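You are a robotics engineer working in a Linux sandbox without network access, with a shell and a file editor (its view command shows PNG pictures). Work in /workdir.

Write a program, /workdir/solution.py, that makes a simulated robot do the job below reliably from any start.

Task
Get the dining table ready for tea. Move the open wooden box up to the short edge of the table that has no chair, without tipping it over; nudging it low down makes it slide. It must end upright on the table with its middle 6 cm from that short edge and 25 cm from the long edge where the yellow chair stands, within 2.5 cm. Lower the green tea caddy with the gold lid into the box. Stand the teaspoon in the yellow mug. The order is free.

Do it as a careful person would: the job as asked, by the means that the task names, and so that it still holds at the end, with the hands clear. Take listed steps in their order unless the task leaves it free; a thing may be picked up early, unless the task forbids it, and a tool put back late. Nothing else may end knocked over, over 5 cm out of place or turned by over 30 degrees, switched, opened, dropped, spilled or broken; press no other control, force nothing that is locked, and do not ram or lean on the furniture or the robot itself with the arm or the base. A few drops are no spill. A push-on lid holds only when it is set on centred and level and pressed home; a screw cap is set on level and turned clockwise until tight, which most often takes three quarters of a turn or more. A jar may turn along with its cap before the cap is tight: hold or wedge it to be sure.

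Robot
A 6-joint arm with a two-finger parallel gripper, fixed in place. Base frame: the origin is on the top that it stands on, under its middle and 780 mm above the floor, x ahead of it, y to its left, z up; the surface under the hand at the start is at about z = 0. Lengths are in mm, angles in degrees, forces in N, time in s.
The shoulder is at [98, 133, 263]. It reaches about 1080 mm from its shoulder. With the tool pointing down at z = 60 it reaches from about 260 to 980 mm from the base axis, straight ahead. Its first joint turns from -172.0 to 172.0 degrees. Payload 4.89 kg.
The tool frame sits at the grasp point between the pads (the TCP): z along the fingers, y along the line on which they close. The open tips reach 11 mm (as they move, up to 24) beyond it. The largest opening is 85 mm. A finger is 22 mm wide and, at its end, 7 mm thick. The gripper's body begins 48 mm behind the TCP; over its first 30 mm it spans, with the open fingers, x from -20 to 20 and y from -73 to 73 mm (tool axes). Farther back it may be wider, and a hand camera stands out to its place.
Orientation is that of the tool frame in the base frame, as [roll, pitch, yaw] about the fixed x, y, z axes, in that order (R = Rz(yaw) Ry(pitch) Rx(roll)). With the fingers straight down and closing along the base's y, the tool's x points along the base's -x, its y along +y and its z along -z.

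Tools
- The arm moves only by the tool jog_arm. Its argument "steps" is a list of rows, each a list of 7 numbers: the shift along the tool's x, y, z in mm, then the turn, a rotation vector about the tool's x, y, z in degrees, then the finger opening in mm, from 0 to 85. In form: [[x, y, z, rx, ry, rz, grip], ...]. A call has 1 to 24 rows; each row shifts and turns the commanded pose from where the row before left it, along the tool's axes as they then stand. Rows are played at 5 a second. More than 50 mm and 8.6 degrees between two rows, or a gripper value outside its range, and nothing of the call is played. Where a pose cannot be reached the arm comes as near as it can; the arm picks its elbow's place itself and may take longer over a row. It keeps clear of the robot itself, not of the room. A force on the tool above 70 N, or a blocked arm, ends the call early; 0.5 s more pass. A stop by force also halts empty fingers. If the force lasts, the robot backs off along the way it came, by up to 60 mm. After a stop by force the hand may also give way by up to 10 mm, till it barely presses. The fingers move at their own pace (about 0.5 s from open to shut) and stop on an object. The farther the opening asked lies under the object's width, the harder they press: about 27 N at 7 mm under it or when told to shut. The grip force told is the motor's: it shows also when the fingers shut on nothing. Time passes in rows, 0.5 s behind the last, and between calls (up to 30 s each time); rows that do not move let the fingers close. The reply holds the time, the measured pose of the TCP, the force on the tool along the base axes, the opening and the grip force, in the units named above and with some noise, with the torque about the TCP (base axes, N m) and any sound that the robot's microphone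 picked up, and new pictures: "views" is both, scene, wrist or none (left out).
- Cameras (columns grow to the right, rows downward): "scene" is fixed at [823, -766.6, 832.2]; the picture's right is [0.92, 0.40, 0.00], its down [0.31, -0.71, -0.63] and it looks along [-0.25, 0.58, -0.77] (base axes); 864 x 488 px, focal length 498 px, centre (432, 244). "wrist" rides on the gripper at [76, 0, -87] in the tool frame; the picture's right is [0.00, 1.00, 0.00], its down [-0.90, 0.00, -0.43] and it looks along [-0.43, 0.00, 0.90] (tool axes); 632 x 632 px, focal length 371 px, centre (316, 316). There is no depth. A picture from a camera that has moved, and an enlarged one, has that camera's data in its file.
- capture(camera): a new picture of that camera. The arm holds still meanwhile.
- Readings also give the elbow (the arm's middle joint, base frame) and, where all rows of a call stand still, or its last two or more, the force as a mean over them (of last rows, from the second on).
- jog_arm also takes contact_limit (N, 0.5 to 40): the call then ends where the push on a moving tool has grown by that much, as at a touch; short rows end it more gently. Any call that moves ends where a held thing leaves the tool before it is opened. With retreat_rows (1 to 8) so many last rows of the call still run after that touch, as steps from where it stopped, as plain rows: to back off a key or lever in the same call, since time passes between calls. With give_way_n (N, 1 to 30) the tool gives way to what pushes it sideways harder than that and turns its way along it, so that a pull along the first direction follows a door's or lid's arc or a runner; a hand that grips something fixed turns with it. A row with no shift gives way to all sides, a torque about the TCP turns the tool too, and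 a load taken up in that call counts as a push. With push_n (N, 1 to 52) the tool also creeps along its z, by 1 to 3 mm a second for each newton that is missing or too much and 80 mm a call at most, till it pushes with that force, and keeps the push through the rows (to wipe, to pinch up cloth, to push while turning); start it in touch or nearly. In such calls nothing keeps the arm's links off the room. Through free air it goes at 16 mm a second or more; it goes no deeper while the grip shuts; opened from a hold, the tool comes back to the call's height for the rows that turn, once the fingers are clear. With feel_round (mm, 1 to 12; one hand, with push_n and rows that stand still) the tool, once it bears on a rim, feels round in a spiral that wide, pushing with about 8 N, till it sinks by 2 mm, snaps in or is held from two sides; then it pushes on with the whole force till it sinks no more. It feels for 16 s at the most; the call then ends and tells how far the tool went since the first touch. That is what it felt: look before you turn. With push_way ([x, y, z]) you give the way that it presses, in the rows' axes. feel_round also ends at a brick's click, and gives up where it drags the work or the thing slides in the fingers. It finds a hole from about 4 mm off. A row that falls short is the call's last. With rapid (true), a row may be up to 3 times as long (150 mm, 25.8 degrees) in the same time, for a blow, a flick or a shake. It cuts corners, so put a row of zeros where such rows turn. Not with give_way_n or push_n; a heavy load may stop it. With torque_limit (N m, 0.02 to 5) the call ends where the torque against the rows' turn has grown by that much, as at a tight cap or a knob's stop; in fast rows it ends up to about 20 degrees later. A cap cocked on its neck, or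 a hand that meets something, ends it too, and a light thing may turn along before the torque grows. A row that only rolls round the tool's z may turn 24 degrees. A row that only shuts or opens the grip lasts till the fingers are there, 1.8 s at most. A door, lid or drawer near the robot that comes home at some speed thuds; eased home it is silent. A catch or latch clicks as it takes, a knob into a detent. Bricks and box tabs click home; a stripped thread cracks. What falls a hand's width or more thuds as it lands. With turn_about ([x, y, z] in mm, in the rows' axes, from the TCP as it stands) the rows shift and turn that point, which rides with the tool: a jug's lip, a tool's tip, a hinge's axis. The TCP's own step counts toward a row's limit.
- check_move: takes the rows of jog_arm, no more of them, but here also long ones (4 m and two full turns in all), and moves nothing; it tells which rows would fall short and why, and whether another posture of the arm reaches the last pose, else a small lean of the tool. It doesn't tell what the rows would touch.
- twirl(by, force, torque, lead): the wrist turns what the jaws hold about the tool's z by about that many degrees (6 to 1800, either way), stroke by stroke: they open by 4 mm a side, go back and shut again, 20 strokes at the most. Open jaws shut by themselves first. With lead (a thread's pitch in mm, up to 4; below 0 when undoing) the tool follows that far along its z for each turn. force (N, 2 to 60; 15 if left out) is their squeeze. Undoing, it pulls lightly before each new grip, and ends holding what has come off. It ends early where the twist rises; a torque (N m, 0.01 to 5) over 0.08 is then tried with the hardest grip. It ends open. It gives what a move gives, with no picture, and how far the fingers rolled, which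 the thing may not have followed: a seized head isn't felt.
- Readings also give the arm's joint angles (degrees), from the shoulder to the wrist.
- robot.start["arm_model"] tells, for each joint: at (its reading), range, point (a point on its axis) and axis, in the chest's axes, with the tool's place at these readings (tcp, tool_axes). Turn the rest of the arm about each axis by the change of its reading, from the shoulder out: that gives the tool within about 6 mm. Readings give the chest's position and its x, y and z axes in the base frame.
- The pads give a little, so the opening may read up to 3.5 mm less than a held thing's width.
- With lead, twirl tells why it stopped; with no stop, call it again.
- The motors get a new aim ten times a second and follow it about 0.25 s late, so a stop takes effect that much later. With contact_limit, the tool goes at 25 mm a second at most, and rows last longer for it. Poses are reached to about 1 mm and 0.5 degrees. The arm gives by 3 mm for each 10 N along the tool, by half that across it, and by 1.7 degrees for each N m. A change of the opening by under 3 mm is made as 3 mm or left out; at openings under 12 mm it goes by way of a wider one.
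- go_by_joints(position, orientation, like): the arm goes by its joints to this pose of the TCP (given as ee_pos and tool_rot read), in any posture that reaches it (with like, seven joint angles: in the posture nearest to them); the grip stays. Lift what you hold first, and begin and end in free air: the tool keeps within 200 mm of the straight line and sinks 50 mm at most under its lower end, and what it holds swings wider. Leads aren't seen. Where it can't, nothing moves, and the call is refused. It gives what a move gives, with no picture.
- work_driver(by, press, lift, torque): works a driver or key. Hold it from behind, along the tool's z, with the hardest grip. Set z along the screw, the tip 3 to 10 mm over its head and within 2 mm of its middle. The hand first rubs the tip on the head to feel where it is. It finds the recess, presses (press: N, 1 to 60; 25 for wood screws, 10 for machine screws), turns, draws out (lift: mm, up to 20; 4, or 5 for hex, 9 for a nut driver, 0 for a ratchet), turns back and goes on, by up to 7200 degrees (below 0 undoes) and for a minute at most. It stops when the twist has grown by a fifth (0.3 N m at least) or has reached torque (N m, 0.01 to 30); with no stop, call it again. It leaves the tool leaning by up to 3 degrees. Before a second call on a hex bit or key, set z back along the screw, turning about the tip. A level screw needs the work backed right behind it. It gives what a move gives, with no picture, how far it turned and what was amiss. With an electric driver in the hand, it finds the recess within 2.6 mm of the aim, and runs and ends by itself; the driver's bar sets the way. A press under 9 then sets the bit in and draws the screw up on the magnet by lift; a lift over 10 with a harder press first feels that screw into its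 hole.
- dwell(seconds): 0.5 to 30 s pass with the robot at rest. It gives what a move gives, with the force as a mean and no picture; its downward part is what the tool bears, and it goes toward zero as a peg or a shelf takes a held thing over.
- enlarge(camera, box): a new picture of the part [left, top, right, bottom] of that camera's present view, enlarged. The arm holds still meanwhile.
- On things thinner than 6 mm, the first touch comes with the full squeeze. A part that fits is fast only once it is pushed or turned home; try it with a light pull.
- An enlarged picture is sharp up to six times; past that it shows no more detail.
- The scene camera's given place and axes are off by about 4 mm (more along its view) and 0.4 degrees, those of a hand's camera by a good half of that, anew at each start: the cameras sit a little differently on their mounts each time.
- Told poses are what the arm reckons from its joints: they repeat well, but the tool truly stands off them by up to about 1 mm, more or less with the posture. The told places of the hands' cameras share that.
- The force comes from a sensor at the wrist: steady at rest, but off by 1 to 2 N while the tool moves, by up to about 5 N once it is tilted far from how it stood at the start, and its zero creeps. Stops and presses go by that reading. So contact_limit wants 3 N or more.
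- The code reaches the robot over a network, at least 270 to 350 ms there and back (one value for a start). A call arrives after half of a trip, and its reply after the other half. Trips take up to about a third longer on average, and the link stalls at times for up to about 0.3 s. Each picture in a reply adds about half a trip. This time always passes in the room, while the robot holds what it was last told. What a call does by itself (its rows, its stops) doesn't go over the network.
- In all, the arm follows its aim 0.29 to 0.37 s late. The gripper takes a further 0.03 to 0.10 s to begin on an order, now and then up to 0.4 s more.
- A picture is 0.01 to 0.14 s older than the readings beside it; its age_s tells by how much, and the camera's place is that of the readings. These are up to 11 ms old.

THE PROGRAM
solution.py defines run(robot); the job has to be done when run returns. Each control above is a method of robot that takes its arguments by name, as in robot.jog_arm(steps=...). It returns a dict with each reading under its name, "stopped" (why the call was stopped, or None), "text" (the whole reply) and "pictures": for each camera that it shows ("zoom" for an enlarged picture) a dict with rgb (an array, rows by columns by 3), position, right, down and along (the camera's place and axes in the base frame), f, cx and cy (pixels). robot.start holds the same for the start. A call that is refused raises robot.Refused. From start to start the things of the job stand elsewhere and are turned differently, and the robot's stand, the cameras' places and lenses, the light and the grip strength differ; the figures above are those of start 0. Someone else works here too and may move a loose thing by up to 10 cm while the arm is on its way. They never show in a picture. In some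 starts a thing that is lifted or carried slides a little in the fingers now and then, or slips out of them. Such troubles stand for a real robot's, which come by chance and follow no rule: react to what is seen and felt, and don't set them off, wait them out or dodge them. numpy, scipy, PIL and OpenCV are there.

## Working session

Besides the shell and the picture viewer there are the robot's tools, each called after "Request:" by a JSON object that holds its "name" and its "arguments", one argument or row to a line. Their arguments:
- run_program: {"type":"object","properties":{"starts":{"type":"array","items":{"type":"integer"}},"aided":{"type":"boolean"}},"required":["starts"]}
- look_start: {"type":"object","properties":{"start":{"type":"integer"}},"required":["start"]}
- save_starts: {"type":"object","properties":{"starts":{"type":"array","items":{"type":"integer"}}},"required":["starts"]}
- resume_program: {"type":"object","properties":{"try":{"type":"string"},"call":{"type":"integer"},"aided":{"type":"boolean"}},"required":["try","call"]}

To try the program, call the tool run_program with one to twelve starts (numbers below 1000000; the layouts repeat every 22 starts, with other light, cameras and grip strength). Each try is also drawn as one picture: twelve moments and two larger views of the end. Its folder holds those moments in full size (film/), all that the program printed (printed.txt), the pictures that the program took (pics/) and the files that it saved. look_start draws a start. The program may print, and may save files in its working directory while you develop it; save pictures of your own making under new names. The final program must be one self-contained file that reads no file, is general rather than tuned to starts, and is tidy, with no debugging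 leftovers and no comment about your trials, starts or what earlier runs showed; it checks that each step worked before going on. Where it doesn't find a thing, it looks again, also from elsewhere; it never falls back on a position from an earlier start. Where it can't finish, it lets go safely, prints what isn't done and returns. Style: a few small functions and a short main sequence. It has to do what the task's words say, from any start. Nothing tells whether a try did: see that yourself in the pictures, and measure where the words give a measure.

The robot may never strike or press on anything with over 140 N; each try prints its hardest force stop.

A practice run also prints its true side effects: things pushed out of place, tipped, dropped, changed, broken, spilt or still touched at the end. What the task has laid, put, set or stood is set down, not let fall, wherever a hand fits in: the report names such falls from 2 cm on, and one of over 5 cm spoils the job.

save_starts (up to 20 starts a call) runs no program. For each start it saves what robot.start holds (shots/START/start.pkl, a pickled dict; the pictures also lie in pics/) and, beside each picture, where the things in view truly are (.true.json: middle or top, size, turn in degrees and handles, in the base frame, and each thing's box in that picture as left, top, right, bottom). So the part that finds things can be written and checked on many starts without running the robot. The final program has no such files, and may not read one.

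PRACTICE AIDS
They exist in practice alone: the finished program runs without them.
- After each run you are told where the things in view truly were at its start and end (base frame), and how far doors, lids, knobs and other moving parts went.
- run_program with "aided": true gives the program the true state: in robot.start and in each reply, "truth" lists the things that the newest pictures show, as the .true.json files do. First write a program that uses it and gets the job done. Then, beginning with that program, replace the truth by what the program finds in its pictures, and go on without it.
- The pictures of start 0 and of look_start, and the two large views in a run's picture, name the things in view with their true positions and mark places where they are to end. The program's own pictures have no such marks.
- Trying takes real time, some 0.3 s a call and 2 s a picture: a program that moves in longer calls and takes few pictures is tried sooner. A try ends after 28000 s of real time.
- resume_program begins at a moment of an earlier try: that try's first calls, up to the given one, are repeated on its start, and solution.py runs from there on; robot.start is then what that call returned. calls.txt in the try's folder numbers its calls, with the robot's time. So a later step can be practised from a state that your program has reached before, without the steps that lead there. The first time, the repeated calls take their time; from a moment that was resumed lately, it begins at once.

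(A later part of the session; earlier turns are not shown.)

```bash
cd /workdir && cat dev/b_sight.py dev/b_eyes.py dev/z_log.py
```

```text
# ---------------------------------------------------------------- pictures

TABLE, WOOD, GOLD, GREEN, BLUE, PALE, GREY = range(7)

# How much each of these colours speaks for or against a kind of surface.
PAINTS = {"wood": (-2, 1, 0.4, 0.2, -1, 0.7, -0.3),
          "gold": (-1, -0.5, 1, -0.5, -1, 0.4, 0.1),
          "tilted gold": (-0.7, 0.4, 0.8, -0.7, -1, 0.4, 0),
          "green": (-1, -0.3, 0.2, 1, -1, 0.2, 0),
          "glaze": (-1, -0.3, 1, -1, -1, 0.8, 0.2),
          "china": (-1, 0, 0.4, -1, -1, 1, 1),
          "steel": (-1, 0, 0.7, 0, -1, 1, 1),
          "not steel": (0, 0, -0.7, 0, 0, -1, -1),
          "any": (0, 0, 0, 0, 0, 0, 0)}


def oval(length, width, height, ahead=0):
    return np.array([way(angle) * [length, width, 0] + [ahead, 0, height] for angle in range(0, 360, 20)])


def tin(width, low, high):
    """A square block with rounded corners."""
    return np.array([(width / 2 - 6) * np.sign(way(angle)) + 6 * way(angle) + height * UP
                     for angle in range(15, 360, 30) for height in (low, high)])


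def open_caddy(angle):
    axes, lid = turn("y", -angle), [("tilted gold", CADDY.parts[-1][1])]
    return Shape("open", CADDY.parts[:1] + placed(lid, HINGE - axes @ HINGE, axes))


def fallen_caddy(order):
    parts = [CADDY.parts[0], ("tilted gold", CADDY.parts[-1][1])]
    return Shape("fallen", placed(parts[::order], FOOT, turn("y", 90)))


BOX = Shape("upright", [("wood", block((-BOX_LENGTH / 2, -BOX_WIDTH / 2, 0),
                                       (BOX_LENGTH / 2, BOX_WIDTH / 2, BOX_HEIGHT)))])
MUG = Shape("upright", [("glaze", block((36, -6, 68), (66, 6, 78))),
                        ("glaze", block((64, -6, 36), (74, 6, 70))),
                        ("glaze", np.vstack([oval(36, 36, 2), oval(MUG_RADIUS, MUG_RADIUS, MUG_HEIGHT)])),
                        ("china", oval(35, 35, MUG_HEIGHT))])
CADDY = Shape("shut", [("green", tin(CADDY_WIDTH, 0, 92)),
                       ("gold", block((36, -11.5, 94), (45, 11.5, 97))),
                       ("gold", tin(LID_WIDTH, 92, CADDY_HEIGHT - 1))])
HANGING_CADDY = Shape("hanging", [("any", block((-110, -38, -100), (45, 38, CADDY_HEIGHT)))])
SPOON = Shape("lying", [("not steel", np.vstack([block((-73, -12, 2), (-72, 12, 2)), oval(28, 21, 6, 46)])),
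                        ("steel", np.array([[-67, -5.5, 2], [-67, 5.5, 2], [26, 3.2, 11], [26, -3.2, 11]])),
                        ("steel", oval(21, 13.5, 7, 46))])
STOOD_SPOON = Shape("stood", [("any", oval(55, 55, 130))])
CADDIES = [CADDY, *map(open_caddy, (35, 55, 80, 105)), fallen_caddy(1), fallen_caddy(-1)]
SHAPES = {"box": [BOX], "mug": [MUG], "caddy": CADDIES, "spoon": [SPOON]}
LEAST_FIT = {"box": 0.4, "mug": 0.25, "caddy": 0.4, "spoon": 0.3}


def hsv(rgb, white):
    balanced = cv2.GaussianBlur(np.float32(rgb / white / 255), (3, 3), 0.6)
    return cv2.split(cv2.cvtColor(balanced, cv2.COLOR_RGB2HSV))


def calibrate(pictures, pose):
    """The grey floor's colour, the table's saturation, and how far aside the camera truly sits."""
    rgb = np.vstack([picture["rgb"][::4, ::4] for picture in pictures])
    high, low = rgb.max(axis=2), rgb.min(axis=2)
    white = np.median(rgb[(low > 70) & (high < 250) & (low > 0.72 * high)], axis=0)
    white /= white.mean()
    hue, saturation, _ = hsv(rgb, white)
    vivid = np.median(saturation[(hue < 28) & (saturation > 0.35)])

    last = pictures[-1]
    right, down, depth = np.array([last["right"], last["down"], last["along"]]) @ (pose.at - last["position"])
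    row = int(last["cy"] + last["f"] * down / depth)
    brightest = np.max([picture["rgb"][row - 35:row + 55].max(axis=2) for picture in pictures], axis=0)
    fingers = brightest < 0.62 * np.median(brightest)
    mirror = max(range(-40, 41), key=lambda shift: (fingers & np.roll(fingers[:, ::-1], shift, axis=1)).sum())
    return white, vivid, np.clip(right - mirror / 2 * depth / last["f"], -4, 4)


class View:
    """A wrist picture, sorted by colour; where the fingers are it has none."""

    def __init__(self, picture, pose, opening, calibration):
        white, vivid, aside = calibration
        self.eye = picture["position"] + aside * np.array(picture["right"])
        lens = [[picture["f"], 0, picture["cx"] - 0.5], [0, picture["f"], picture["cy"] - 0.5], [0, 0, 1]]
        self.matrix = np.array(lens) @ [picture["right"], picture["down"], picture["along"]]
        hue, saturation, value = hsv(picture["rgb"], white)
        hues = [24, 33, 38, 44, 60, 80, 170, 200, 300, 330]
        order = np.array([TABLE, WOOD, WOOD, GOLD, GOLD, GREEN, GREEN, BLUE, BLUE, TABLE])
        saturation *= value / (value + 0.03) / vivid
        strong, tinted = (np.interp(saturation, ramp, [0, 1]) for ramp in ([0.45, 0.65], [0.15, 0.3]))
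        shares = np.array([np.interp(hue, hues, order == colour) for colour in range(PALE)])
        pale = (tinted - strong) * (shares[WOOD] + shares[GOLD])
        self.colours = np.float32([*(strong * shares), pale, 1 - strong - pale])
        self.hide(pose.at + part @ pose.axes.T for part in finger_blocks(opening))
        brightness = cv2.GaussianBlur(np.log(np.float32(picture["rgb"]) + 50), (0, 0), 1.5)
        self.edges = np.hypot(*np.gradient(brightness, axis=(0, 1))).mean(axis=2)

    def hide(self, solids):
        """Take the colours out of the picture where these solids are in the way."""
        mask = np.zeros(self.colours.shape[1:], np.uint8)
        for points in solids:
            fill(mask, self.pixels(points), 1)
        self.colours *= 1 - cv2.dilate(mask, np.ones((9, 9)))

    def pixels(self, points):
        seen = (points - self.eye) @ self.matrix.T
        return seen[:, :2] / np.maximum(seen[:, 2:], 5)

    def ground(self, pixels, height):
        rays = np.c_[pixels, np.ones(len(pixels))] @ np.linalg.inv(self.matrix).T
        return self.eye + rays * (height - self.eye[2]) / np.minimum(rays[:, 2:], -1e-6)

    def sample(self, image, points):
        """What an image of this view holds toward these points."""
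        column, row = np.round(self.pixels(points)).astype(int).T
        inside = (column >= 0) & (column < image.shape[-1]) & (row >= 0) & (row < image.shape[-2])
        return image[..., row * inside, column * inside] * inside

    def match(self, parts):
        """How many pixels speak for these painted parts, and how many could."""
        outlines = [self.pixels(points) for _, points in parts]
        corners, size = np.vstack(outlines), self.colours.shape[:0:-1]
        left, top = np.clip(corners.min(axis=0), 0, size).astype(int)
        right, bottom = np.clip(corners.max(axis=0) + 2, 0, size).astype(int)
        if left == right or top == bottom:
            return np.zeros(2)
        labels = np.full((bottom - top, right - left), len(parts), np.uint8)
        for label, outline in enumerate(outlines):
            fill(labels, outline - [left, top], label)
        masks = np.float32(labels.ravel() == np.arange(len(parts))[:, None])
        counts = masks @ self.colours[:, top:bottom, left:right].reshape(len(self.colours), -1).T
        paints = np.array([PAINTS[paint] for paint, _ in parts])
        return np.array([(counts * paints).sum(), counts.sum(axis=1) @ paints.max(axis=1)])

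    def over(self, table, height):
        """This view without the pixels that nothing so high on the table could cover."""
        shape = self.colours.shape[1:]
        pixels = np.argwhere(np.ones(shape))[:, ::-1]
        margins = [table.margin(self.ground(pixels, z)) for z in (0, height)]
        view = copy(self)
        view.colours = self.colours * (np.maximum(*margins) > max(12 - height / 3, -14)).reshape(shape)
        return view

    def patches(self, paint, height):
        """The middles and long ways of the larger patches of a paint."""
        mask = np.uint8(np.tensordot(PAINTS[paint], self.colours, 1) > 0.35)
        _, labels, sizes, _ = cv2.connectedComponentsWithStats(cv2.medianBlur(mask, 3))
        places = []
        for label in 1 + np.argsort(-sizes[1:, cv2.CC_STAT_AREA])[:8]:
            if sizes[label, cv2.CC_STAT_AREA] > 60:
                points = self.ground(np.argwhere(labels == label)[:, ::-1], height)
                middle, _, angle = cv2.minAreaRect(np.float32(points[:, :2]))
                places.append(Place(np.r_[middle, 0], angle))
        return places


def fill(image, outline, value):
    hull = cv2.convexHull(np.int32(np.clip(outline, -5000, 5000) * 16))
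    cv2.fillConvexPoly(image, hull, value, shift=4)


def agreement(views, place):
    """How many pixels speak for a thing at this place, and how many could."""
    parts = parts_at(place)
    return sum(view.match(parts) for view in views)


def share(count, possible):
    return count / (possible + 100)


def likeliest(views, places):
    return max(places, key=lambda place: agreement(views, place)[0], default=None)


def polish(views, start, step, stiffness=0, bar=0):
    """The best place near a given one; each mm off costs the stiffness, each pixel the bar."""
    def shifted(change):
        return Place(start.at + change * [1, 1, 0], start.yaw + change[2], start.shape)

    def cost(change):
        return stiffness * np.linalg.norm(change) + agreement(views, shifted(change)) @ [-1, bar]

    options = {"initial_simplex": step * np.eye(4, 3, -1), "xatol": step / 20, "fatol": np.inf}
    return shifted(minimize(cost, np.zeros(3), method="Nelder-Mead", options=options).x)


def roam(views, place, reach):
    """The likeliest of the places at any yaw on a coarse grid around a given one."""
    shifts = block((-reach, -reach, 0), (reach, reach, 0), 20)
    return likeliest(views, [Place(place.at + shift, place.yaw + angle, place.shape)
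                             for shift in shifts for angle in range(0, 360, 30)])


def support(views, place):
    """The agreement with a place that each view may see a little off, as the camera's pose errs."""
    near = [place._replace(at=place.at + shift) for shift in block((-6, -6, 0), (6, 6, 0), 3)]
    return sum(agreement([view], likeliest([view], near)) for view in views)


def find(name, views, table, hints=()):
    """Where and how a thing stands on the table; None if nothing in the pictures fits it."""
    def best_of(places):
        return max((place for place in places if table.margin(place.at) > 25),
                   key=lambda place: support(views, place)[0], default=None)

    shapes, places = SHAPES[name], []
    views = [view.over(table, max(bounds(shape)[1][2] for shape in shapes)) for view in views]
    heights = {paint: points[:, 2].mean() for paint, points in shapes[0].parts if paint != "not steel"}
    patches = [patch for view in views for paint, height in heights.items()
               for patch in view.patches(paint, height) if table.margin(patch.at) > 0]
    for shape in shapes:
        starts = [roam(views, start._replace(shape=shape), 0) for start in [*hints, *patches]]
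        starts.sort(key=lambda start: -agreement(views, start)[0])
        if rough := best_of(polish(views, start, 8) for start in starts[:36 // len(shapes)]):
            rough = best_of([rough, polish(views, roam(views, rough, 40), 8)])
            places += [polish(views, rough._replace(yaw=rough.yaw + quarter), 4) for quarter in QUARTERS]
    best = best_of(places)
    return best if best and share(*support(views, best)) > LEAST_FIT[name] else None


class Table:
    """The table's end that has no chair: its edges, and where the box is to stand."""

    def __init__(self, views, pivot):
        points = block((-1300, -1300, 0), (1300, 1300, 0), 5) + pivot * [1, 1, 0]
        colours = sum(view.sample(view.colours, points) for view in views)
        seen = colours.sum(axis=0) > 0.5
        points, colours = points[seen], colours[:, seen] / colours[:, seen].sum(axis=0)
        votes = colours[TABLE] - colours[BLUE] - colours[GREY]
        middle = np.median(points[votes > 0.5], axis=0)
        yaw = max(np.arange(0, 90, 2.0), key=lambda yaw: self.edges(points[::7], votes[::7], middle, yaw)[0])
        yaw = max(yaw + np.arange(-2, 2, 0.2), key=lambda yaw: self.edges(points, votes, middle, yaw)[0])
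        _, self.ways, self.limits = self.edges(points, votes, middle, yaw)
        beyond = points @ self.ways.T - self.limits
        strips = (beyond > 20) & (beyond < 350) & (np.roll(beyond, 1, 1) < 0) & (np.roll(beyond, -1, 1) < 0)
        yellow, blue = (colours[[GOLD, BLUE]] @ strips) / (strips.sum(axis=0) + 1)
        free = np.argmin(np.where(strips.sum(axis=0) > 3000, yellow + blue, 2))
        chair = max((free + 1) % 4, (free - 1) % 4, key=lambda side: yellow[side])
        self.goal = Place((self.limits[free] - FROM_SHORT_EDGE) * self.ways[free]
                          + (self.limits[chair] - FROM_LONG_EDGE) * self.ways[chair],
                          bearing(self.ways[chair]), BOX)

    @staticmethod
    def edges(points, votes, middle, yaw):
        """The rectangle of this yaw that holds the most votes: their sum, and its sides."""
        ways = np.array([way(yaw + quarter) for quarter in QUARTERS])
        spans, limits = (points - middle) @ ways.T, np.full(4, 250)
        for side in 2 * [0, 1, 2, 3]:
            within = np.delete(spans < limits, side, axis=1).all(axis=1) & (spans[:, side] > 0)
            limits[side] = np.bincount(spans[within, side].astype(int), votes[within]).cumsum().argmax() + 1
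        return votes[(spans < limits).all(axis=1)].sum(), ways, limits + ways @ middle

    def margin(self, points):
        """How far inside the table's edges the points lie."""
        return (self.limits - points @ self.ways.T).min(axis=-1)


def floor_pattern(view, mug):
    """How sharp the edges on the mug's floor are; that of an empty mug is plain."""
    floor = np.vstack([oval(radius, radius, MUG_FLOOR) for radius in range(4, 19)]) + mug.at
    seen = gap(view.ground(view.pixels(floor), MUG_HEIGHT), mug.at) < 27
    return np.percentile(view.sample(view.edges, floor[seen]), 90) if seen.any() else 0


def spoon_has_slid(view, parts):
    """Tell whether the held spoon's bowl fails to show as an outline near where it should be."""
    edges, bowl = cv2.dilate(view.edges, np.ones((7, 7))), parts[-1][1]
    shifts = block((-4, -4, -4), (4, 4, 4), 2)
    return max(np.percentile(view.sample(edges, bowl + shift), 30) for shift in shifts) < 0.025


def caddy_has_slid(view, parts):
    """Tell whether the held caddy fails to show where it should be, or rather shows lower."""
    here, lower = (share(*view.match(placed(parts, -drop * UP, np.eye(3)))) for drop in (0, 30))
    return here < max(lower, 0.35)


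class Eyes:
    """Looks with the wrist camera and keeps the places of the things."""

    def __init__(self, robot, arm):
        self.robot, self.arm = robot, arm
        self.things, self.calibration, self.table = {}, None, None
        self.spoon_was_taken = False    # from then on it may be in the mug
        self.lid_in_doubt = False       # a slip can leave the caddy's lid ajar by less than shows

    def __getitem__(self, name):
        if name not in self.things:
            raise Trouble(f"the {name} is nowhere to be seen")
        return self.things[name]

    def state(self, name):
        return self[name].shape.state if name in self.things else None

    def others(self, *names):
        return {name: place for name, place in self.things.items() if name not in names}

    def shoot(self):
        return self.robot.capture(camera="wrist")["pictures"]["wrist"], self.arm.pose, self.arm.width

    def look(self):
        """A new view, without what is held; up in the air that must still sit as it was taken."""
        view, held = View(*self.shoot(), self.calibration), self.arm.held
        if held:
            parts = placed(placed(held.shape.parts, *held.fit), *self.arm.pose)
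            has_slid = spoon_has_slid if held.name == "spoon" else caddy_has_slid
            if parts[0][1][:, 2].min() > BOX_HEIGHT and has_slid(view, parts):
                raise Trouble(f"the {held.name} has slid in the fingers")
            view.hide(points for paint, points in parts if paint != "not steel")
        return view

    def seek(self, name, views):
        """Find a thing and keep its place; the thin spoon is sought only beside the others."""
        if name == "spoon":
            for view, place in product(views, self.others(name).values()):
                view.hide(points for _, points in parts_at(place))
        place = find(name, views, self.table, [self[name]] if name in self.things else [])
        if place:
            self.things[name] = place
        return place

    def sweep(self, radius, height, bearings):
        """Views from an arc high over the table."""
        shots = []
        for angle in bearings[::1 if bearing(self.arm.pose.at) < 0 else -1]:
            self.arm.travel(Pose(self.arm.around(radius, angle, height), attitude(angle + 180)), self.things)
            shots.append(self.shoot())
        self.calibration = self.calibration or calibrate([shot[0] for shot in shots], self.arm.pose)
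        return [View(*shot, self.calibration) for shot in shots]

    def survey(self):
        """Find the table and the things on it; for what is missing, look again from elsewhere."""
        self.things = {}
        self.arm.grip(OPEN)
        for radius, height, widest, count in ((560, 520, 70, 5), (700, 420, 70, 7), (460, 440, 70, 6)):
            views = self.sweep(radius, height, np.linspace(-widest, widest, count))
            self.table = self.table or Table(views, self.arm.pivot)
            for name in SHAPES:
                if name not in self.things:
                    self.seek(name, views)
            if "mug" in self.things and self.spoon_was_taken:
                self.inspect("mug")
            if self.things.keys() == SHAPES.keys():
                return

    def inspect(self, name):
        """Find a thing anew from close above it, or from beside what is held."""
        at, aside = self[name].at, 100 if self.arm.held else 0
        headings = bearing(self.arm.pivot - at) + np.array([0, 45, -45, 90, -90, 135, -135])
        poses = [Pose(at - ahead * way(heading) + aside * way(heading + 90) + 260 * UP, attitude(heading))
                 for ahead in (30, -20, -70, -140) for heading in headings]
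        self.arm.travel(next((pose for pose in poses if self.arm.leeway(pose) > 5), poses[-7]), self.things)
        view = self.look()
        place = self.seek(name, [view])
        if not place:
            raise Trouble(f"the {name} is not where it was")
        if name == "mug" and self.spoon_was_taken and not self.arm.held:
            if floor_pattern(view, place) > 0.042:
                self.things["spoon"] = place._replace(shape=STOOD_SPOON)
            elif self.state("spoon") == "stood":
                del self.things["spoon"]

    def review(self):
        """Look closely at the mug, the caddy and the box once more."""
        for name in ("mug", "caddy", "box"):
            self.inspect(name)

    def stayed(self, name, tolerance):
        """Tell whether a thing has stayed, as far as the hand sees it, and correct its place."""
        last = self[name]
        views = [self.look().over(self.table, bounds(last.shape)[1][2])]
        count, possible = agreement(views, last)
        if possible < 1500:
            return True
        place = polish(views, last, 5, 0.004 * abs(count), max(0, 0.6 * count / possible))
        if share(*agreement(views, place)) < 0.2 or gap(place.at, last.at) > tolerance:
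            return False
        self.things[name] = place
        return True


import pickle, sys
_L = open('log.txt', 'w')
_n = [0]
_T = {}
def _log(*a): print(*a, file=_L, flush=True)
def _dev_shoot(self):
    r = self.robot.capture(camera='wrist'); _n[0] += 1
    if not _T: _T.update({t['name']: t for t in self.robot.start.get('truth', [])})
    old = dict(_T); _T.update({t['name']: t for t in r.get('truth', [])})
    ch = [f"[{k.split()[-1]} {t['centre']} y{t.get('yaw')} t{t.get('tilt')}]" for k, t in _T.items() if k in old and 'centre' in t and np.abs(np.subtract(t['centre'], old[k]['centre'])).max() > 2]
    pic = dict(r['pictures']['wrist']); rgb = pic.pop('rgb'); pic['png'] = cv2.imencode('.jpg', rgb, [1, 98])[1]
    f = sys._getframe(1); tags = []
    while f and f.f_code.co_name != 'run':
        tags.append(f.f_code.co_name + (' ' + str(f.f_locals['name']) if f.f_code.co_name in ('inspect', 'stayed') else '')); f = f.f_back
    tags = [t for t in tags if t not in ('look', 'sweep', 'attempt', 'new')]
    h = self.arm.held
    pickle.dump(dict(pic=pic, truth=dict(_T), tag=(tags + [''])[0], pose=tuple(self.arm.pose), width=self.arm.width, held=h and (h.name, h.shape.state, tuple(h.fit)), known={k: (v.at, v.yaw, v.shape.state) for k, v in self.things.items()}), open(f'v{_n[0]:02d}.pkl', 'wb'))
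    _log(f"v{_n[0]:02d}", '<'.join(tags[:1] + tags[-1:]), round(self.arm.state['clock']), np.round(self.arm.state['ee_pos']).astype(int), self.arm.width, *ch)
    return r['pictures']['wrist'], self.arm.pose, self.arm.width
Eyes.shoot = _dev_shoot
def _wrap(owner, name, fmt):
    old = owner[name] if isinstance(owner, dict) else getattr(owner, name)
    def new(*a, **k):
        r = old(*a, **k); _log('   ', name, fmt(a, k, r)); return r
    if isinstance(owner, dict): owner[name] = new
    else: setattr(owner, name, new)
_p = lambda p: p and f"{p.at[:2].round(1)} {wrap(p.yaw):.1f} {p.shape.state}"
_wrap(globals(), 'find', lambda a, k, r: f"{a[0]} {_p(r)} {r and round(share(*support(a[1], r)), 2)}")
_wrap(Eyes, 'stayed', lambda a, k, r: f"{r} {_p(a[0].things[a[1]])}")
_wrap(globals(), 'floor_pattern', lambda a, k, r: f"{r:.3f}")
_wrap(Arm, 'feel', lambda a, k, r: f"{r} left {(a[0].pose.at - a[-1].at).round(1)} F{a[0].state['contact_force']} w{a[0].width}")
_attempt = attempt
def attempt(step, *a):
    r = _attempt(step, *a); return r
_play = Arm.play
def _dev_play(self, poses, **k):
    try:
        return _play(self, poses, **k)
    finally:
        for line in self.state['text'].splitlines():
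            if 'reach' in line or 'sound' in line or 'heard' in line:
                _log('   !!', line[-150:], np.round(self.state['ee_pos']), np.round(self.state['tool_rot']), np.round(self.state['joint angles']), 'aim', poses[-1].at.round(), poses[-1].axes[:, 2].round(2), poses[-1].axes[:, 0].round(2))
Arm.play = _dev_play
_print = print
def print(*a, **k):
    if 'file' not in k: _print('==', *a, file=_L, flush=True)
    _print(*a, **k)
```

```bash
cd /workdir && sed -n 200,400p runs/031_start74/log.txt; echo ------; cat runs/031_start59/log.txt | head -150; ls runs/031_start74 | head -30; cat dev/pics.py
```

```text
    stayed True [ 524.5 -492.7] 44.2 upright
    feel False left [ 0.3  0.8 -0.6] F[-1.1, -0.3, -0.5] w60.1
v85 inspect box<persist 666 [ 596 -569  260] 60.1 [box [575.0, -547.0, 43.0] y-47.0 t0]
    find box [ 576.7 -548.1] 43.5 upright 0.87
v86 inspect mug<review 671 [829 -50 261] 60.1
    find mug [798.8 -48.3] -45.6 upright 0.93
    floor_pattern 0.059
v87 inspect caddy<review 675 [ 590 -258  260] 60.1
    find caddy [ 565.4 -234. ] 59.3 fallen 0.94
v88 inspect box<review 679 [ 596 -570  259] 60.1
    find box [ 577.5 -547.4] 43.7 upright 0.87
v89 inspect box<persist 682 [ 599 -569  260] 60.1
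    find box [ 578.  -547.4] 43.6 upright 0.87
v90 inspect caddy<persist 686 [ 591 -246  259] 60.1
    find caddy [ 565.4 -233.7] 59.1 fallen 0.93
v91 stayed caddy<persist 694 [ 569 -230  128] 85.0
    stayed False [ 565.4 -233.7] 59.1 fallen
v92 inspect caddy<persist 700 [ 593 -247  260] 85.0
    find caddy [ 565.6 -233.8] 59.4 fallen 0.93
v93 stayed caddy<persist 707 [ 568 -230  128] 85.0
    stayed False [ 565.6 -233.8] 59.4 fallen
    feel False left [-0.2 -0.   1. ] F[0.0, -0.4, 0.0] w85.0
v94 stayed caddy<persist 713 [ 568 -230   64] 85.0
    stayed False [ 565.6 -233.8] 59.4 fallen
v95 inspect caddy<persist 720 [ 593 -246  260] 85.0
    find caddy [ 565.7 -233.8] 59.1 fallen 0.93
v96 stayed caddy<persist 727 [ 569 -229  128] 85.0
    stayed False [ 565.7 -233.8] 59.1 fallen
    feel False left [ 0.1 -0.5  0.1] F[0.0, -0.9, 0.0] w85.0
v97 stayed caddy<persist 733 [ 568 -230   63] 85.0
    stayed False [ 565.7 -233.8] 59.1 fallen
    feel False left [ 0.5 -0.1 30.5] F[-0.2, -1.3, -2.3] w72.2
== Trouble: the caddy did not come to stand.
    feel True left [ 1.1 -0.4  4.9] F[0.6, 0.0, 0.2] w72.2
v98 survey<persist 768 [ 252 -526  520] 85.0
v99 survey<persist 772 [ 519 -321  520] 85.0
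v100 survey<persist 775 [619   0 520] 85.0
v101 survey<persist 779 [519 321 520] 85.0
v102 survey<persist 783 [251 526 520] 85.0
    find box [ 577.  -546.4] 44.8 upright 0.88
    find mug [798.9 -47.5] -43.9 upright 0.92
    find caddy [ 568.5 -234.6] 58.4 fallen 0.79
    find spoon None None
v103 inspect mug<persist 797 [827 -52 262] 85.0 [lid [591.0, -195.0, 38.0] yNone tNone]
    find mug [798.6 -48.2] -45.7 upright 0.93
    floor_pattern 0.072
v104 inspect box<persist 802 [ 598 -568  260] 85.0
    find box [ 578. -547.] 43.5 upright 0.83
v105 inspect caddy<persist 806 [ 595 -247  259] 85.0
    find caddy [ 567.6 -235.1] 59.0 fallen 0.93
v106 stayed caddy<persist 813 [ 571 -231  128] 85.0
    stayed False [ 567.6 -235.1] 59.0 fallen
v107 inspect caddy<persist 819 [ 595 -248  260] 85.0
    find caddy [ 567.7 -235.2] 58.8 fallen 0.93
v108 stayed caddy<persist 826 [ 570 -231  128] 85.0
    stayed False [ 567.7 -235.2] 58.8 fallen
    feel False left [-0.2  0.2  0.2] F[0.2, -0.5, -0.4] w85.0
v109 stayed caddy<persist 832 [ 570 -231   63] 85.0
    stayed False [ 567.7 -235.2] 58.8 fallen
v110 inspect caddy<persist 839 [ 595 -248  260] 85.0
    find caddy [ 567.7 -235.2] 59.2 fallen 0.93
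v111 stayed caddy<persist 846 [ 571 -231  128] 85.0
    stayed False [ 567.7 -235.2] 59.2 fallen
    feel False left [ 0.4 -0.5  0.3] F[0.3, -0.4, -0.3] w85.0
v112 stayed caddy<persist 852 [ 571 -231   63] 85.0
    stayed False [ 567.7 -235.2] 59.2 fallen
    feel True left [ 0.1  0.1 34.8] F[-0.9, -1.4, -0.5] w72.2
v113 inspect caddy<persist 876 [ 598 -244  260] 85.0 [caddy [572.0, -232.0, 48.0] y-180.0 t0] [lid [572.0, -231.0, 100.0] yNone tNone]
    find caddy [ 572.7 -232. ] 90.1 shut 0.92
v114 stayed caddy<persist 881 [ 573 -232  140] 85.0
    stayed True [ 572.7 -233.3] 90.0 shut
    feel False left [-0.3 -0.5 -0.4] F[-0.3, -0.1, -0.4] w85.0
v115 stayed caddy<persist 888 [ 572 -234   75] 85.0
    stayed True [ 572.4 -235.8] 90.4 shut
v116 lower_caddy<persist 893 [ 572 -234  179] 75.7 [caddy [572.0, -232.0, 152.0] y-180.0 t1] [lid [572.0, -231.0, 205.0] yNone tNone]
   !! heard: thud [ 590. -316.  182.] [180.   0. 102.] [-43.  25.   0. 100. 125.  90.  34.] aim [ 578. -547.  186.] [ 0.  0. -1.] [-0.69  0.72  0.  ]
== Trouble: the caddy slipped out of the fingers.
v117 survey<persist 904 [ 252 -528  520] 85.0 [caddy [736.0, -389.0, 37.0] y-70.0 t89]
v118 survey<persist 908 [ 519 -321  521] 85.0
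v119 survey<persist 911 [621   0 520] 85.0
v120 survey<persist 915 [519 321 520] 85.0
v121 survey<persist 918 [252 527 520] 85.0
    find box [ 577.6 -545. ] -136.1 upright 0.88
    find mug [798.9 -47.5] -45.1 upright 0.91
    find caddy [ 743.5 -385.9] 19.7 fallen 0.7
    find spoon None None
v122 inspect mug<persist 934 [829 -48 257] 85.0 [lid [786.0, -371.0, 39.0] yNone tNone]
    find mug [798.7 -48.4] -45.1 upright 0.93
    floor_pattern 0.064
v123 inspect box<persist 940 [ 597 -566  257] 85.0
    find box [ 577.8 -546.9] -136.5 upright 0.87
v124 inspect caddy<persist 944 [ 770 -400  260] 85.0
    find caddy [ 742.5 -387. ] 19.6 fallen 0.71
v125 stayed caddy<persist 951 [ 746 -385  128] 85.0
    stayed False [ 742.5 -387. ] 19.6 fallen
v126 inspect caddy<persist 958 [ 769 -402  260] 85.0
    find caddy [ 742.5 -387. ] 19.6 fallen 0.7
v127 stayed caddy<persist 966 [ 747 -386  128] 85.0
    stayed False [ 742.5 -387. ] 19.6 fallen
    feel False left [ 0.2 -0.   0.4] F[0.2, -0.2, 0.1] w85.0
v128 stayed caddy<persist 972 [ 747 -385   63] 85.0
    stayed False [ 742.5 -387. ] 19.6 fallen
v129 inspect caddy<persist 980 [ 769 -402  259] 85.0
    find caddy [ 742.3 -386.6] 20.0 fallen 0.7
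v130 stayed caddy<persist 988 [ 747 -384  128] 85.0
    stayed False [ 742.3 -386.6] 20.0 fallen
    feel False left [-1.7  0.2 -0.8] F[0.4, -0.4, -0.2] w85.0
v131 stayed caddy<persist 994 [ 745 -385   62] 85.0
    stayed False [ 742.3 -386.6] 20.0 fallen
    feel True left [-0.2  0.4 17.2] F[-0.6, -1.6, -0.3] w72.2
v132 inspect caddy<persist 1018 [ 723 -297  260] 85.0 [caddy [697.0, -284.0, 48.0] y-90.0 t0] [lid [697.0, -285.0, 100.0] yNone tNone]
    find caddy [ 698.1 -284.1] -179.5 shut 0.92
    feel True left [ 0.1 -1.  12.9] F[-0.5, -0.4, 0.7] w0.0
v133 inspect caddy<persist 1041 [ 726 -296  260] 0.0
    find caddy [ 698.5 -284.7] 179.9 shut 0.92
v134 stayed caddy<persist 1048 [ 699 -284  140] 85.0
    stayed True [ 698.5 -284.7] 179.9 shut
    feel False left [ 0.1 -0.6  0.3] F[-0.6, -0.2, -0.1] w85.0
v135 stayed caddy<persist 1054 [ 699 -285   75] 85.0
    stayed True [ 700.6 -284.9] -179.9 shut
== Trouble: the caddy slipped out of the fingers.
v136 survey<persist 1067 [ 252 -526  520] 85.0 [caddy [698.0, -287.0, 48.0] y-85.0 t0]
v137 survey<persist 1071 [ 519 -321  520] 85.0
v138 survey<persist 1075 [619   1 520] 85.0
v139 survey<persist 1078 [519 321 520] 85.0
v140 survey<persist 1082 [251 525 520] 85.0
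    find box [ 577.8 -545.8] 43.9 upright 0.88
    find mug [799. -47.] -44.7 upright 0.91
    find caddy [ 699.1 -284.3] -173.5 shut 0.76
    find spoon None None
v141 inspect mug<persist 1096 [827 -49 258] 85.0
    find mug [798.7 -48.4] -44.8 upright 0.93
    floor_pattern 0.081
v142 inspect box<persist 1101 [ 596 -567  258] 85.0
    find box [ 577.8 -547. ] 43.4 upright 0.82
v143 inspect caddy<persist 1104 [ 728 -296  260] 85.0
    find caddy [ 699.5 -287. ] -173.9 shut 0.92
    feel True left [-0.1  0.9 12.8] F[-0.6, -0.2, 0.7] w0.0
v144 inspect caddy<persist 1127 [ 726 -300  260] 0.0
    find caddy [ 699.3 -287.5] -174.6 shut 0.93
v145 stayed caddy<persist 1133 [ 700 -287  139] 84.6
    stayed True [ 699.4 -287. ] -174.5 shut
    feel False left [-0.5 -0.1  0.4] F[-0.3, 0.0, -0.5] w84.6
v146 stayed caddy<persist 1140 [ 699 -287   75] 84.6
    stayed True [ 701.3 -287.4] -174.6 shut
v147 lower_caddy<persist 1144 [ 698 -287  181] 75.3 [caddy [738.0, -284.0, 139.0] y-85.0 t40] [lid [697.0, -288.0, 204.0] yNone tNone]
v148 stayed box<persist 1149 [ 579 -548  184] 75.3 [box [569.0, -558.0, 43.0] y-50.0 t0] [caddy [606.0, -577.0, 142.0] y-137.0 t39] [lid [578.0, -548.0, 208.0] yNone tNone]
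    stayed True [ 573.1 -557.2] 40.2 upright
    feel True left [ 0.1 -0.1 49.3] F[0.1, -0.1, -2.4] w75.3
v149 inspect box<persist 1158 [ 520 -647  260] 75.3 [caddy [538.0, -668.0, 222.0] y-138.0 t29] [lid [518.0, -647.0, 285.0] yNone tNone]
    find box [ 568.2 -560.5] 40.4 upright 0.88
v150 stayed box<persist 1161 [ 568 -560  186] 75.3 [caddy [587.0, -583.0, 147.0] y-140.0 t30] [lid [567.0, -560.0, 210.0] yNone tNone]
    stayed True [ 570.5 -559.6] 40.4 upright
    feel True left [ 0.6 -0.3 48.3] F[-0.4, -0.4, -2.0] w75.3
v151 inspect box<persist 1170 [ 517 -648  260] 75.3 [caddy [535.0, -669.0, 223.0] y-138.0 t29] [lid [515.0, -648.0, 285.0] yNone tNone]
    find box [ 567.9 -561.1] 40.4 upright 0.88
v152 stayed box<persist 1173 [ 567 -562  186] 75.3 [caddy [586.0, -583.0, 149.0] y-139.0 t29] [lid [566.0, -561.0, 211.0] yNone tNone]
    stayed True [ 570.4 -560.2] 40.5 upright
    feel True left [ 0.2 -0.2 46. ] F[-0.2, 0.0, -2.1] w75.3
v153 inspect box<persist 1182 [ 517 -649  260] 75.3 [caddy [535.0, -669.0, 225.0] y-138.0 t28] [lid [515.0, -649.0, 285.0] yNone tNone]
    find box [ 567.7 -560.5] 40.6 upright 0.88
== Trouble: the way to the box is blocked.
   !! heard: thud [ 339. -420.  210.] [-180.    0.  132.] [-72.   9.   0. 117. 126.  90. -24.] aim [ 340. -420.  210.] [-0. -0. -1.] [-0.67  0.74 -0.  ]
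== Trouble: the caddy slipped out of the fingers.
v154 survey<persist 1195 [ 251 -527  520] 84.6 [caddy [504.0, -372.0, 37.0] y-141.0 t89]
v155 survey<persist 1199 [ 518 -321  519] 84.6
v156 survey<persist 1202 [620   0 519] 84.6
v157 survey<persist 1206 [518 321 519] 84.6
v158 survey<persist 1210 [252 527 520] 84.6
    find box [ 570.3 -556.5] 40.4 upright 0.87
    find mug [799.4 -47.4] -44.8 upright 0.92
    find caddy [ 511.  -367.6] 38.3 fallen 0.81
    find spoon None None
v159 inspect mug<persist 1225 [831 -49 262] 84.6
    find mug [798.9 -48.1] -45.9 upright 0.93
    floor_pattern 0.083
v160 inspect mug<review 1229 [829 -50 260] 84.6
    find mug [798.7 -48. ] -45.6 upright 0.93
    floor_pattern 0.080
v161 inspect caddy<review 1233 [ 534 -387  261] 84.6 [lid [554.0, -334.0, 38.0] yNone tNone]
    find caddy [ 509.9 -368.1] 38.6 fallen 0.9
v162 inspect box<review 1238 [ 591 -579  260] 84.6
    find box [ 571.5 -557.8] 40.5 upright 0.82
v163 inspect box<persist 1241 [ 592 -580  260] 84.6
    find box [ 571.5 -557.8] 40.5 upright 0.82
v164 inspect caddy<persist 1244 [ 534 -387  261] 84.6
    find caddy [ 509.4 -368.5] 39.1 fallen 0.9
v165 stayed caddy<persist 1252 [ 513 -366  128] 84.6
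    stayed False [ 509.4 -368.5] 39.1 fallen
v166 inspect caddy<persist 1258 [ 533 -388  260] 84.6
    find caddy [ 509.4 -368.5] 38.6 fallen 0.9
v167 stayed caddy<persist 1265 [ 514 -364  128] 84.6
    stayed False [ 509.4 -368.5] 38.6 fallen
    feel False left [-0.4 -0.5  0.6] F[0.0, -0.6, -0.3] w84.6
v168 stayed caddy<persist 1271 [ 513 -366   64] 84.6
    stayed False [ 509.4 -368.5] 38.6 fallen
v169 inspect caddy<persist 1279 [ 533 -388  260] 84.6
    find caddy [ 509.6 -368.6] 38.9 fallen 0.9
v170 stayed caddy<persist 1286 [ 514 -365  128] 84.6
    stayed False [ 509.6 -368.6] 38.9 fallen
    feel False left [-0.2 -0.2  0.4] F[0.0, -1.0, -0.1] w84.6
------
v01 survey<survey 5 [ 251 -527  520] 85.3
v02 survey<survey 8 [ 519 -320  519] 85.3
v03 survey<survey 12 [620   0 521] 85.3
v04 survey<survey 16 [518 321 520] 85.3
v05 survey<survey 19 [252 526 521] 85.3
    find box [ 547.6 -153. ] 45.3 upright 0.89
    find mug [841.3 -14.2] -46.2 upright 0.93
    find caddy [ 295.  -477.4] -163.9 shut 0.84
    find spoon [ 860.  -306.2] 40.7 lying 0.73
v06 inspect mug<persist 35 [871 -14 257] 85.3
    find mug [840.4 -11.2] -46.0 upright 0.93
v07 stayed spoon<persist 43 [ 825 -337  136] 32.0
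    stayed True [ 851.8 -309. ] 40.9 lying
    feel False left [-0.1 -0.5  0.3] F[-1.0, 0.0, 0.5] w32.0
v08 stayed spoon<persist 51 [ 816 -340   40] 32.0
    stayed True [ 850.9 -309.2] 41.0 lying
    feel True left [-0.2 -0.8  6.4] F[-0.2, -0.8, 1.1] w32.0
v09 stayed mug<persist 67 [847 -11 234] 10.8 [teaspoon [850.0, -12.0, 180.0] y89.0 t70]
    stayed True [841.  -11.9] -44.5 upright
    feel False left [ 0.3  0.8 -0.3] F[-1.4, -0.7, 1.5] w10.8
v10 stayed mug<persist 74 [848 -11 147] 10.8 [teaspoon [851.0, -12.0, 94.0] y89.0 t71]
    stayed True [841.4 -12.9] -44.3 upright
    feel True left [ 0.6 -0.2 23.9] F[-1.1, -0.3, 0.7] w10.8
v11 inspect mug<persist 85 [871 -14 261] 31.7 [teaspoon [855.0, -14.0, 66.0] y76.0 t66]
    find mug [840.1 -11.4] -45.7 upright 0.93
    floor_pattern 0.081
v12 inspect box<persist 89 [ 576 -161  260] 31.7
    find box [ 545.8 -151.5] 44.7 upright 0.86
v13 inspect caddy<persist 93 [ 307 -504  260] 31.7
    find caddy [ 295.3 -477.2] -166.2 shut 0.92
v14 stayed caddy<persist 101 [ 296 -477  140] 85.3
    stayed True [ 284.4 -475.2] -165.5 shut
    feel False left [-0.5  0.5  0. ] F[-0.3, 0.3, 0.9] w85.3
v15 stayed caddy<persist 107 [ 284 -475   75] 85.3
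    stayed True [ 283.8 -475.4] -165.5 shut
v16 lower_caddy<persist 112 [ 284 -475  180] 75.6 [caddy [291.0, -473.0, 152.0] y-76.0 t0] [lid [291.0, -473.0, 205.0] yNone tNone]
v17 stayed box<persist 118 [ 545 -151  186] 75.6 [caddy [529.0, -137.0, 147.0] y44.0 t14] [lid [539.0, -145.0, 210.0] yNone tNone]
    stayed True [ 546.6 -154.3] 44.7 upright
    feel True left [ 0.1 -0.3 48. ] F[-0.2, 1.0, -1.8] w75.6
v18 inspect box<persist 126 [ 545 -258  260] 75.6 [caddy [524.0, -252.0, 222.0] y72.0 t15] [lid [538.0, -255.0, 285.0] yNone tNone]
    find box [ 544.8 -155.6] 45.0 upright 0.78
v19 stayed box<persist 130 [ 544 -156  186] 75.6 [caddy [525.0, -139.0, 146.0] y45.0 t19] [lid [538.0, -150.0, 211.0] yNone tNone]
    stayed True [ 545.  -156.2] 45.0 upright
    feel True left [ 0.5 -0.3 49.5] F[-0.3, 0.3, -1.8] w75.6
v20 inspect box<persist 138 [ 543 -260  260] 75.6 [caddy [518.0, -253.0, 220.0] y72.0 t19] [lid [536.0, -258.0, 284.0] yNone tNone]
    find box [ 544.  -155.8] 45.1 upright 0.76
v21 stayed box<persist 142 [ 544 -156  186] 75.6 [caddy [526.0, -139.0, 146.0] y45.0 t19] [lid [539.0, -151.0, 210.0] yNone tNone]
    stayed True [ 544.5 -156.5] 45.2 upright
    feel True left [ 0.4 -0.1 48.9] F[-0.1, 0.9, -1.6] w75.6
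v22 inspect box<persist 150 [ 541 -260  259] 75.2 [caddy [512.0, -252.0, 213.0] y72.0 t25] [lid [534.0, -258.0, 282.0] yNone tNone]
    find box [ 543.9 -155.3] 45.2 upright 0.69
== Trouble: the way to the box is blocked.
    feel True left [ 0.9 -0.3 48.7] F[-0.2, 0.6, -0.8] w75.2
    feel False left [-0.1 -0.1  0.2] F[0.2, -0.4, -1.3] w75.2
v23 survey<persist 174 [ 252 -526  520] 85.3 [caddy [357.0, -351.0, 48.0] y75.0 t0]
v24 survey<persist 178 [ 518 -321  522] 85.3 [lid [355.0, -350.0, 109.0] yNone tNone]
v25 survey<persist 182 [620   0 520] 85.3
v26 survey<persist 186 [518 320 520] 85.3
v27 survey<persist 189 [252 526 520] 85.3
    find box [ 545.7 -154.2] -134.4 upright 0.9
    find mug [841.7 -13.3] -46.6 upright 0.87
    find caddy [ 362.  -353.7] -14.8 shut 0.86
    find spoon None None
v28 inspect mug<persist 205 [872 -15 261] 85.3
    find mug [840.1 -11.2] -45.8 upright 0.93
    floor_pattern 0.083
v29 inspect box<persist 209 [ 574 -164  260] 85.3
    find box [ 546.1 -151.3] 45.1 upright 0.91
v30 inspect caddy<persist 213 [ 381 -376  261] 85.3
    find caddy [ 361.2 -354.4] -16.1 shut 0.98
    feel False left [ 0.5 -0.1 -0.1] F[-0.2, 0.0, 0.8] w0.0
v31 inspect caddy<persist 237 [ 380 -377  260] 0.0 [caddy [386.0, -422.0, 48.0] y74.0 t0] [lid [385.0, -421.0, 109.0] yNone tNone]
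    find caddy [ 391.6 -426.6] -107.9 shut 0.85
v32 stayed caddy<persist 245 [ 392 -427  140] 85.3
    stayed True [ 384.6 -430.3] -105.9 shut
   !! heard: click [ 385. -430.   76.] [-180.    0.   74.] [-67.  28.   0. 117. 145.  90.  39.] aim [ 385. -430.   75.] [ 0.  0. -1.] [0.27 0.96 0.  ]
    feel False left [ 0.3 -0.   0.5] F[-0.5, 0.2, 0.0] w85.3
v33 stayed caddy<persist 251 [ 385 -430   76] 85.3 [lid [384.0, -421.0, 100.0] yNone tNone]
    stayed True [ 383.1 -430.2] -106.2 shut
== Trouble: the fingers did not get the caddy.
v34 survey<persist 260 [ 251 -527  520] 85.3
v35 survey<persist 263 [ 518 -321  520] 85.3
v36 survey<persist 267 [621   0 520] 85.3
v37 survey<persist 270 [518 321 521] 85.3
v38 survey<persist 274 [252 526 521] 85.3
    find box [ 546.4 -154. ] 45.3 upright 0.9
    find mug [841.5 -14.2] -46.0 upright 0.91
    find caddy [ 388.5 -425.2] -16.3 shut 0.83
    find spoon None None
v39 inspect mug<persist 291 [870 -14 256] 85.3
    find mug [840.3 -11.7] -45.7 upright 0.94
    floor_pattern 0.085
v40 inspect box<persist 295 [ 574 -162  259] 85.3
    find box [ 545.9 -151.8] 45.0 upright 0.86
v41 inspect caddy<persist 299 [ 406 -448  260] 85.3
    find caddy [ 388.3 -424.6] -16.2 shut 0.93
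v42 stayed caddy<persist 304 [ 388 -425  140] 85.3
    stayed True [ 389.3 -421.4] -16.0 shut
    feel False left [ 0.5  0.7 -0.2] F[-1.0, -0.4, 0.1] w85.3
v43 stayed caddy<persist 310 [ 390 -421   75] 85.3
    stayed True [ 393.2 -422.7] -16.3 shut
   !! heard: thud [ 390. -420.  180.] [180.   0. 164.] [-66.  16.   0. 114. 130.  90. -51.] aim [ 390. -421.  180.] [ 0. -0. -1.] [-0.96  0.27 -0.  ]
== Trouble: the caddy slipped out of the fingers.
v44 survey<persist 323 [ 251 -526  520] 85.3 [caddy [392.0, -555.0, 37.0] y97.0 t89]
v45 survey<persist 326 [ 520 -322  519] 85.3
v46 survey<persist 330 [619   0 520] 85.3
v47 survey<persist 334 [518 321 519] 85.3
v48 survey<persist 337 [252 527 519] 85.3
    find box [ 547.9 -153. ] -134.6 upright 0.89
    find mug [842.1 -13.6] -47.0 upright 0.9
    find caddy [ 397.5 -566.9] -83.8 fallen 0.82
    find spoon None None
v49 inspect mug<persist 351 [872 -14 259] 85.3
    find mug [840.1 -11.6] -45.6 upright 0.94
    floor_pattern 0.082
v50 inspect box<persist 355 [ 577 -162  260] 85.3
    find box [ 546.1 -151.6] 44.9 upright 0.86
v51 inspect caddy<persist 359 [ 411 -592  259] 85.3 [lid [399.0, -608.0, 38.0] yNone tNone]
    find caddy [ 396.6 -564.3] -83.0 fallen 0.96
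v52 stayed caddy<persist 364 [ 397 -570  128] 85.3
    stayed True [ 394.2 -562.5] -83.6 fallen
    feel False left [ 0.4 -0.   0.1] F[0.5, 0.4, -0.8] w85.3
v53 stayed caddy<persist 370 [ 395 -568   63] 85.3
    stayed True [ 392.4 -564.6] -83.5 fallen
    feel True left [ 0.8 -0.6 22.8] F[-0.1, -1.7, 2.1] w72.0
v54 inspect caddy<persist 392 [ 413 -441  261] 85.3 [caddy [395.0, -417.0, 48.0] y180.0 t0] [lid [395.0, -417.0, 100.0] yNone tNone]
    find caddy [ 399.8 -420.5] 89.9 shut 0.93
    feel True left [ 0.3 -0.4 13.8] F[-0.9, 0.6, 1.3] w0.0
v55 inspect caddy<persist 415 [ 419 -444  260] 0.0
    find caddy [ 400.  -421.1] 90.1 shut 0.93
v56 stayed caddy<persist 421 [ 399 -421  140] 85.3
    stayed True [ 396.8 -422.6] 90.1 shut
    feel False left [ 0.2 -0.2  0.4] F[-1.0, 0.1, 0.3] w85.3
v57 stayed caddy<persist 427 [ 397 -423   75] 85.3
    stayed True [ 396.7 -424.1] 90.0 shut
v58 lower_caddy<persist 432 [ 396 -423  180] 75.6 [caddy [397.0, -418.0, 151.0] y-180.0 t1] [lid [396.0, -417.0, 204.0] yNone tNone]
v59 stayed box<persist 437 [ 545 -152  187] 75.6 [caddy [542.0, -148.0, 159.0] y-135.0 t1] [lid [541.0, -148.0, 212.0] yNone tNone]
    stayed True [ 546.3 -154.3] 44.6 upright
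    feel False left [-0.  -0.2  0. ] F[-0.5, 0.1, -0.2] w75.6
v60 stayed box<persist 443 [ 546 -154  116] 75.6 [caddy [543.0, -151.0, 88.0] y-135.0 t0] [lid [542.0, -150.0, 141.0] yNone tNone]
    stayed True [ 543.  -158.4] 45.8 upright
    feel True left [ 0.2 -0.1 10.5] F[-0.4, 0.7, 1.6] w75.6
v61 inspect caddy<persist 454 [ 572 -168  260] 85.3 [caddy [543.0, -151.0, 54.0] y-135.0 t0] [lid [542.0, -150.0, 106.0] yNone tNone]
    find caddy [ 550.3 -151.1] 134.9 shut 0.97
v62 inspect box<persist 457 [ 572 -168  260] 85.3
    find box [ 545.6 -151.7] 44.8 upright 0.73
v63 stayed box<persist 465 [639 -60 144] 60.5
    stayed True [ 535.5 -156.1] 44.7 upright
    feel False left [-0.3 -0.6 -1.2] F[0.6, 0.3, 0.9] w60.5
v64 stayed box<persist 473 [627 -66  32] 60.5
calls.txt
film
film.png
log.txt
pics
printed.txt
solution.py
v01.pkl
v02.pkl
v03.pkl
v04.pkl
v05.pkl
v06.pkl
v07.pkl
v08.pkl
v09.pkl
v10.pkl
v100.pkl
v101.pkl
v102.pkl
v103.pkl
v104.pkl
v105.pkl
v106.pkl
v107.pkl
v108.pkl
v109.pkl
v11.pkl
v110.pkl
v111.pkl
import sys, pickle, cv2, numpy as np
def load(p):
    d = pickle.load(open(p,'rb')); d['pic']['rgb'] = cv2.imdecode(d['pic']['png'], 1); return d
if __name__ == '__main__':
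    ims=[]
    for a in sys.argv[1:]:
        r, vs = a.split(':')
        for v in vs.split(','):
            d = load(f'/workdir/runs/{r.split("_")[0]}_start{r.split("_")[1]}/v{int(v):02d}.pkl')
            im = d['pic']['rgb'][..., ::-1].copy(); im = cv2.resize(im, (420,420), interpolation=cv2.INTER_AREA)
            cv2.putText(im, f"{r} v{v} {d['tag']}", (4,14), 0, .45, (255,255,255), 1); ims.append(im)
    while len(ims)%4 and len(ims)>4: ims.append(np.zeros_like(ims[0]))
    rows=[np.hstack(ims[i:i+4]) for i in range(0,len(ims),4)]
    cv2.imwrite('/tmp/m.png', np.vstack(rows))
```

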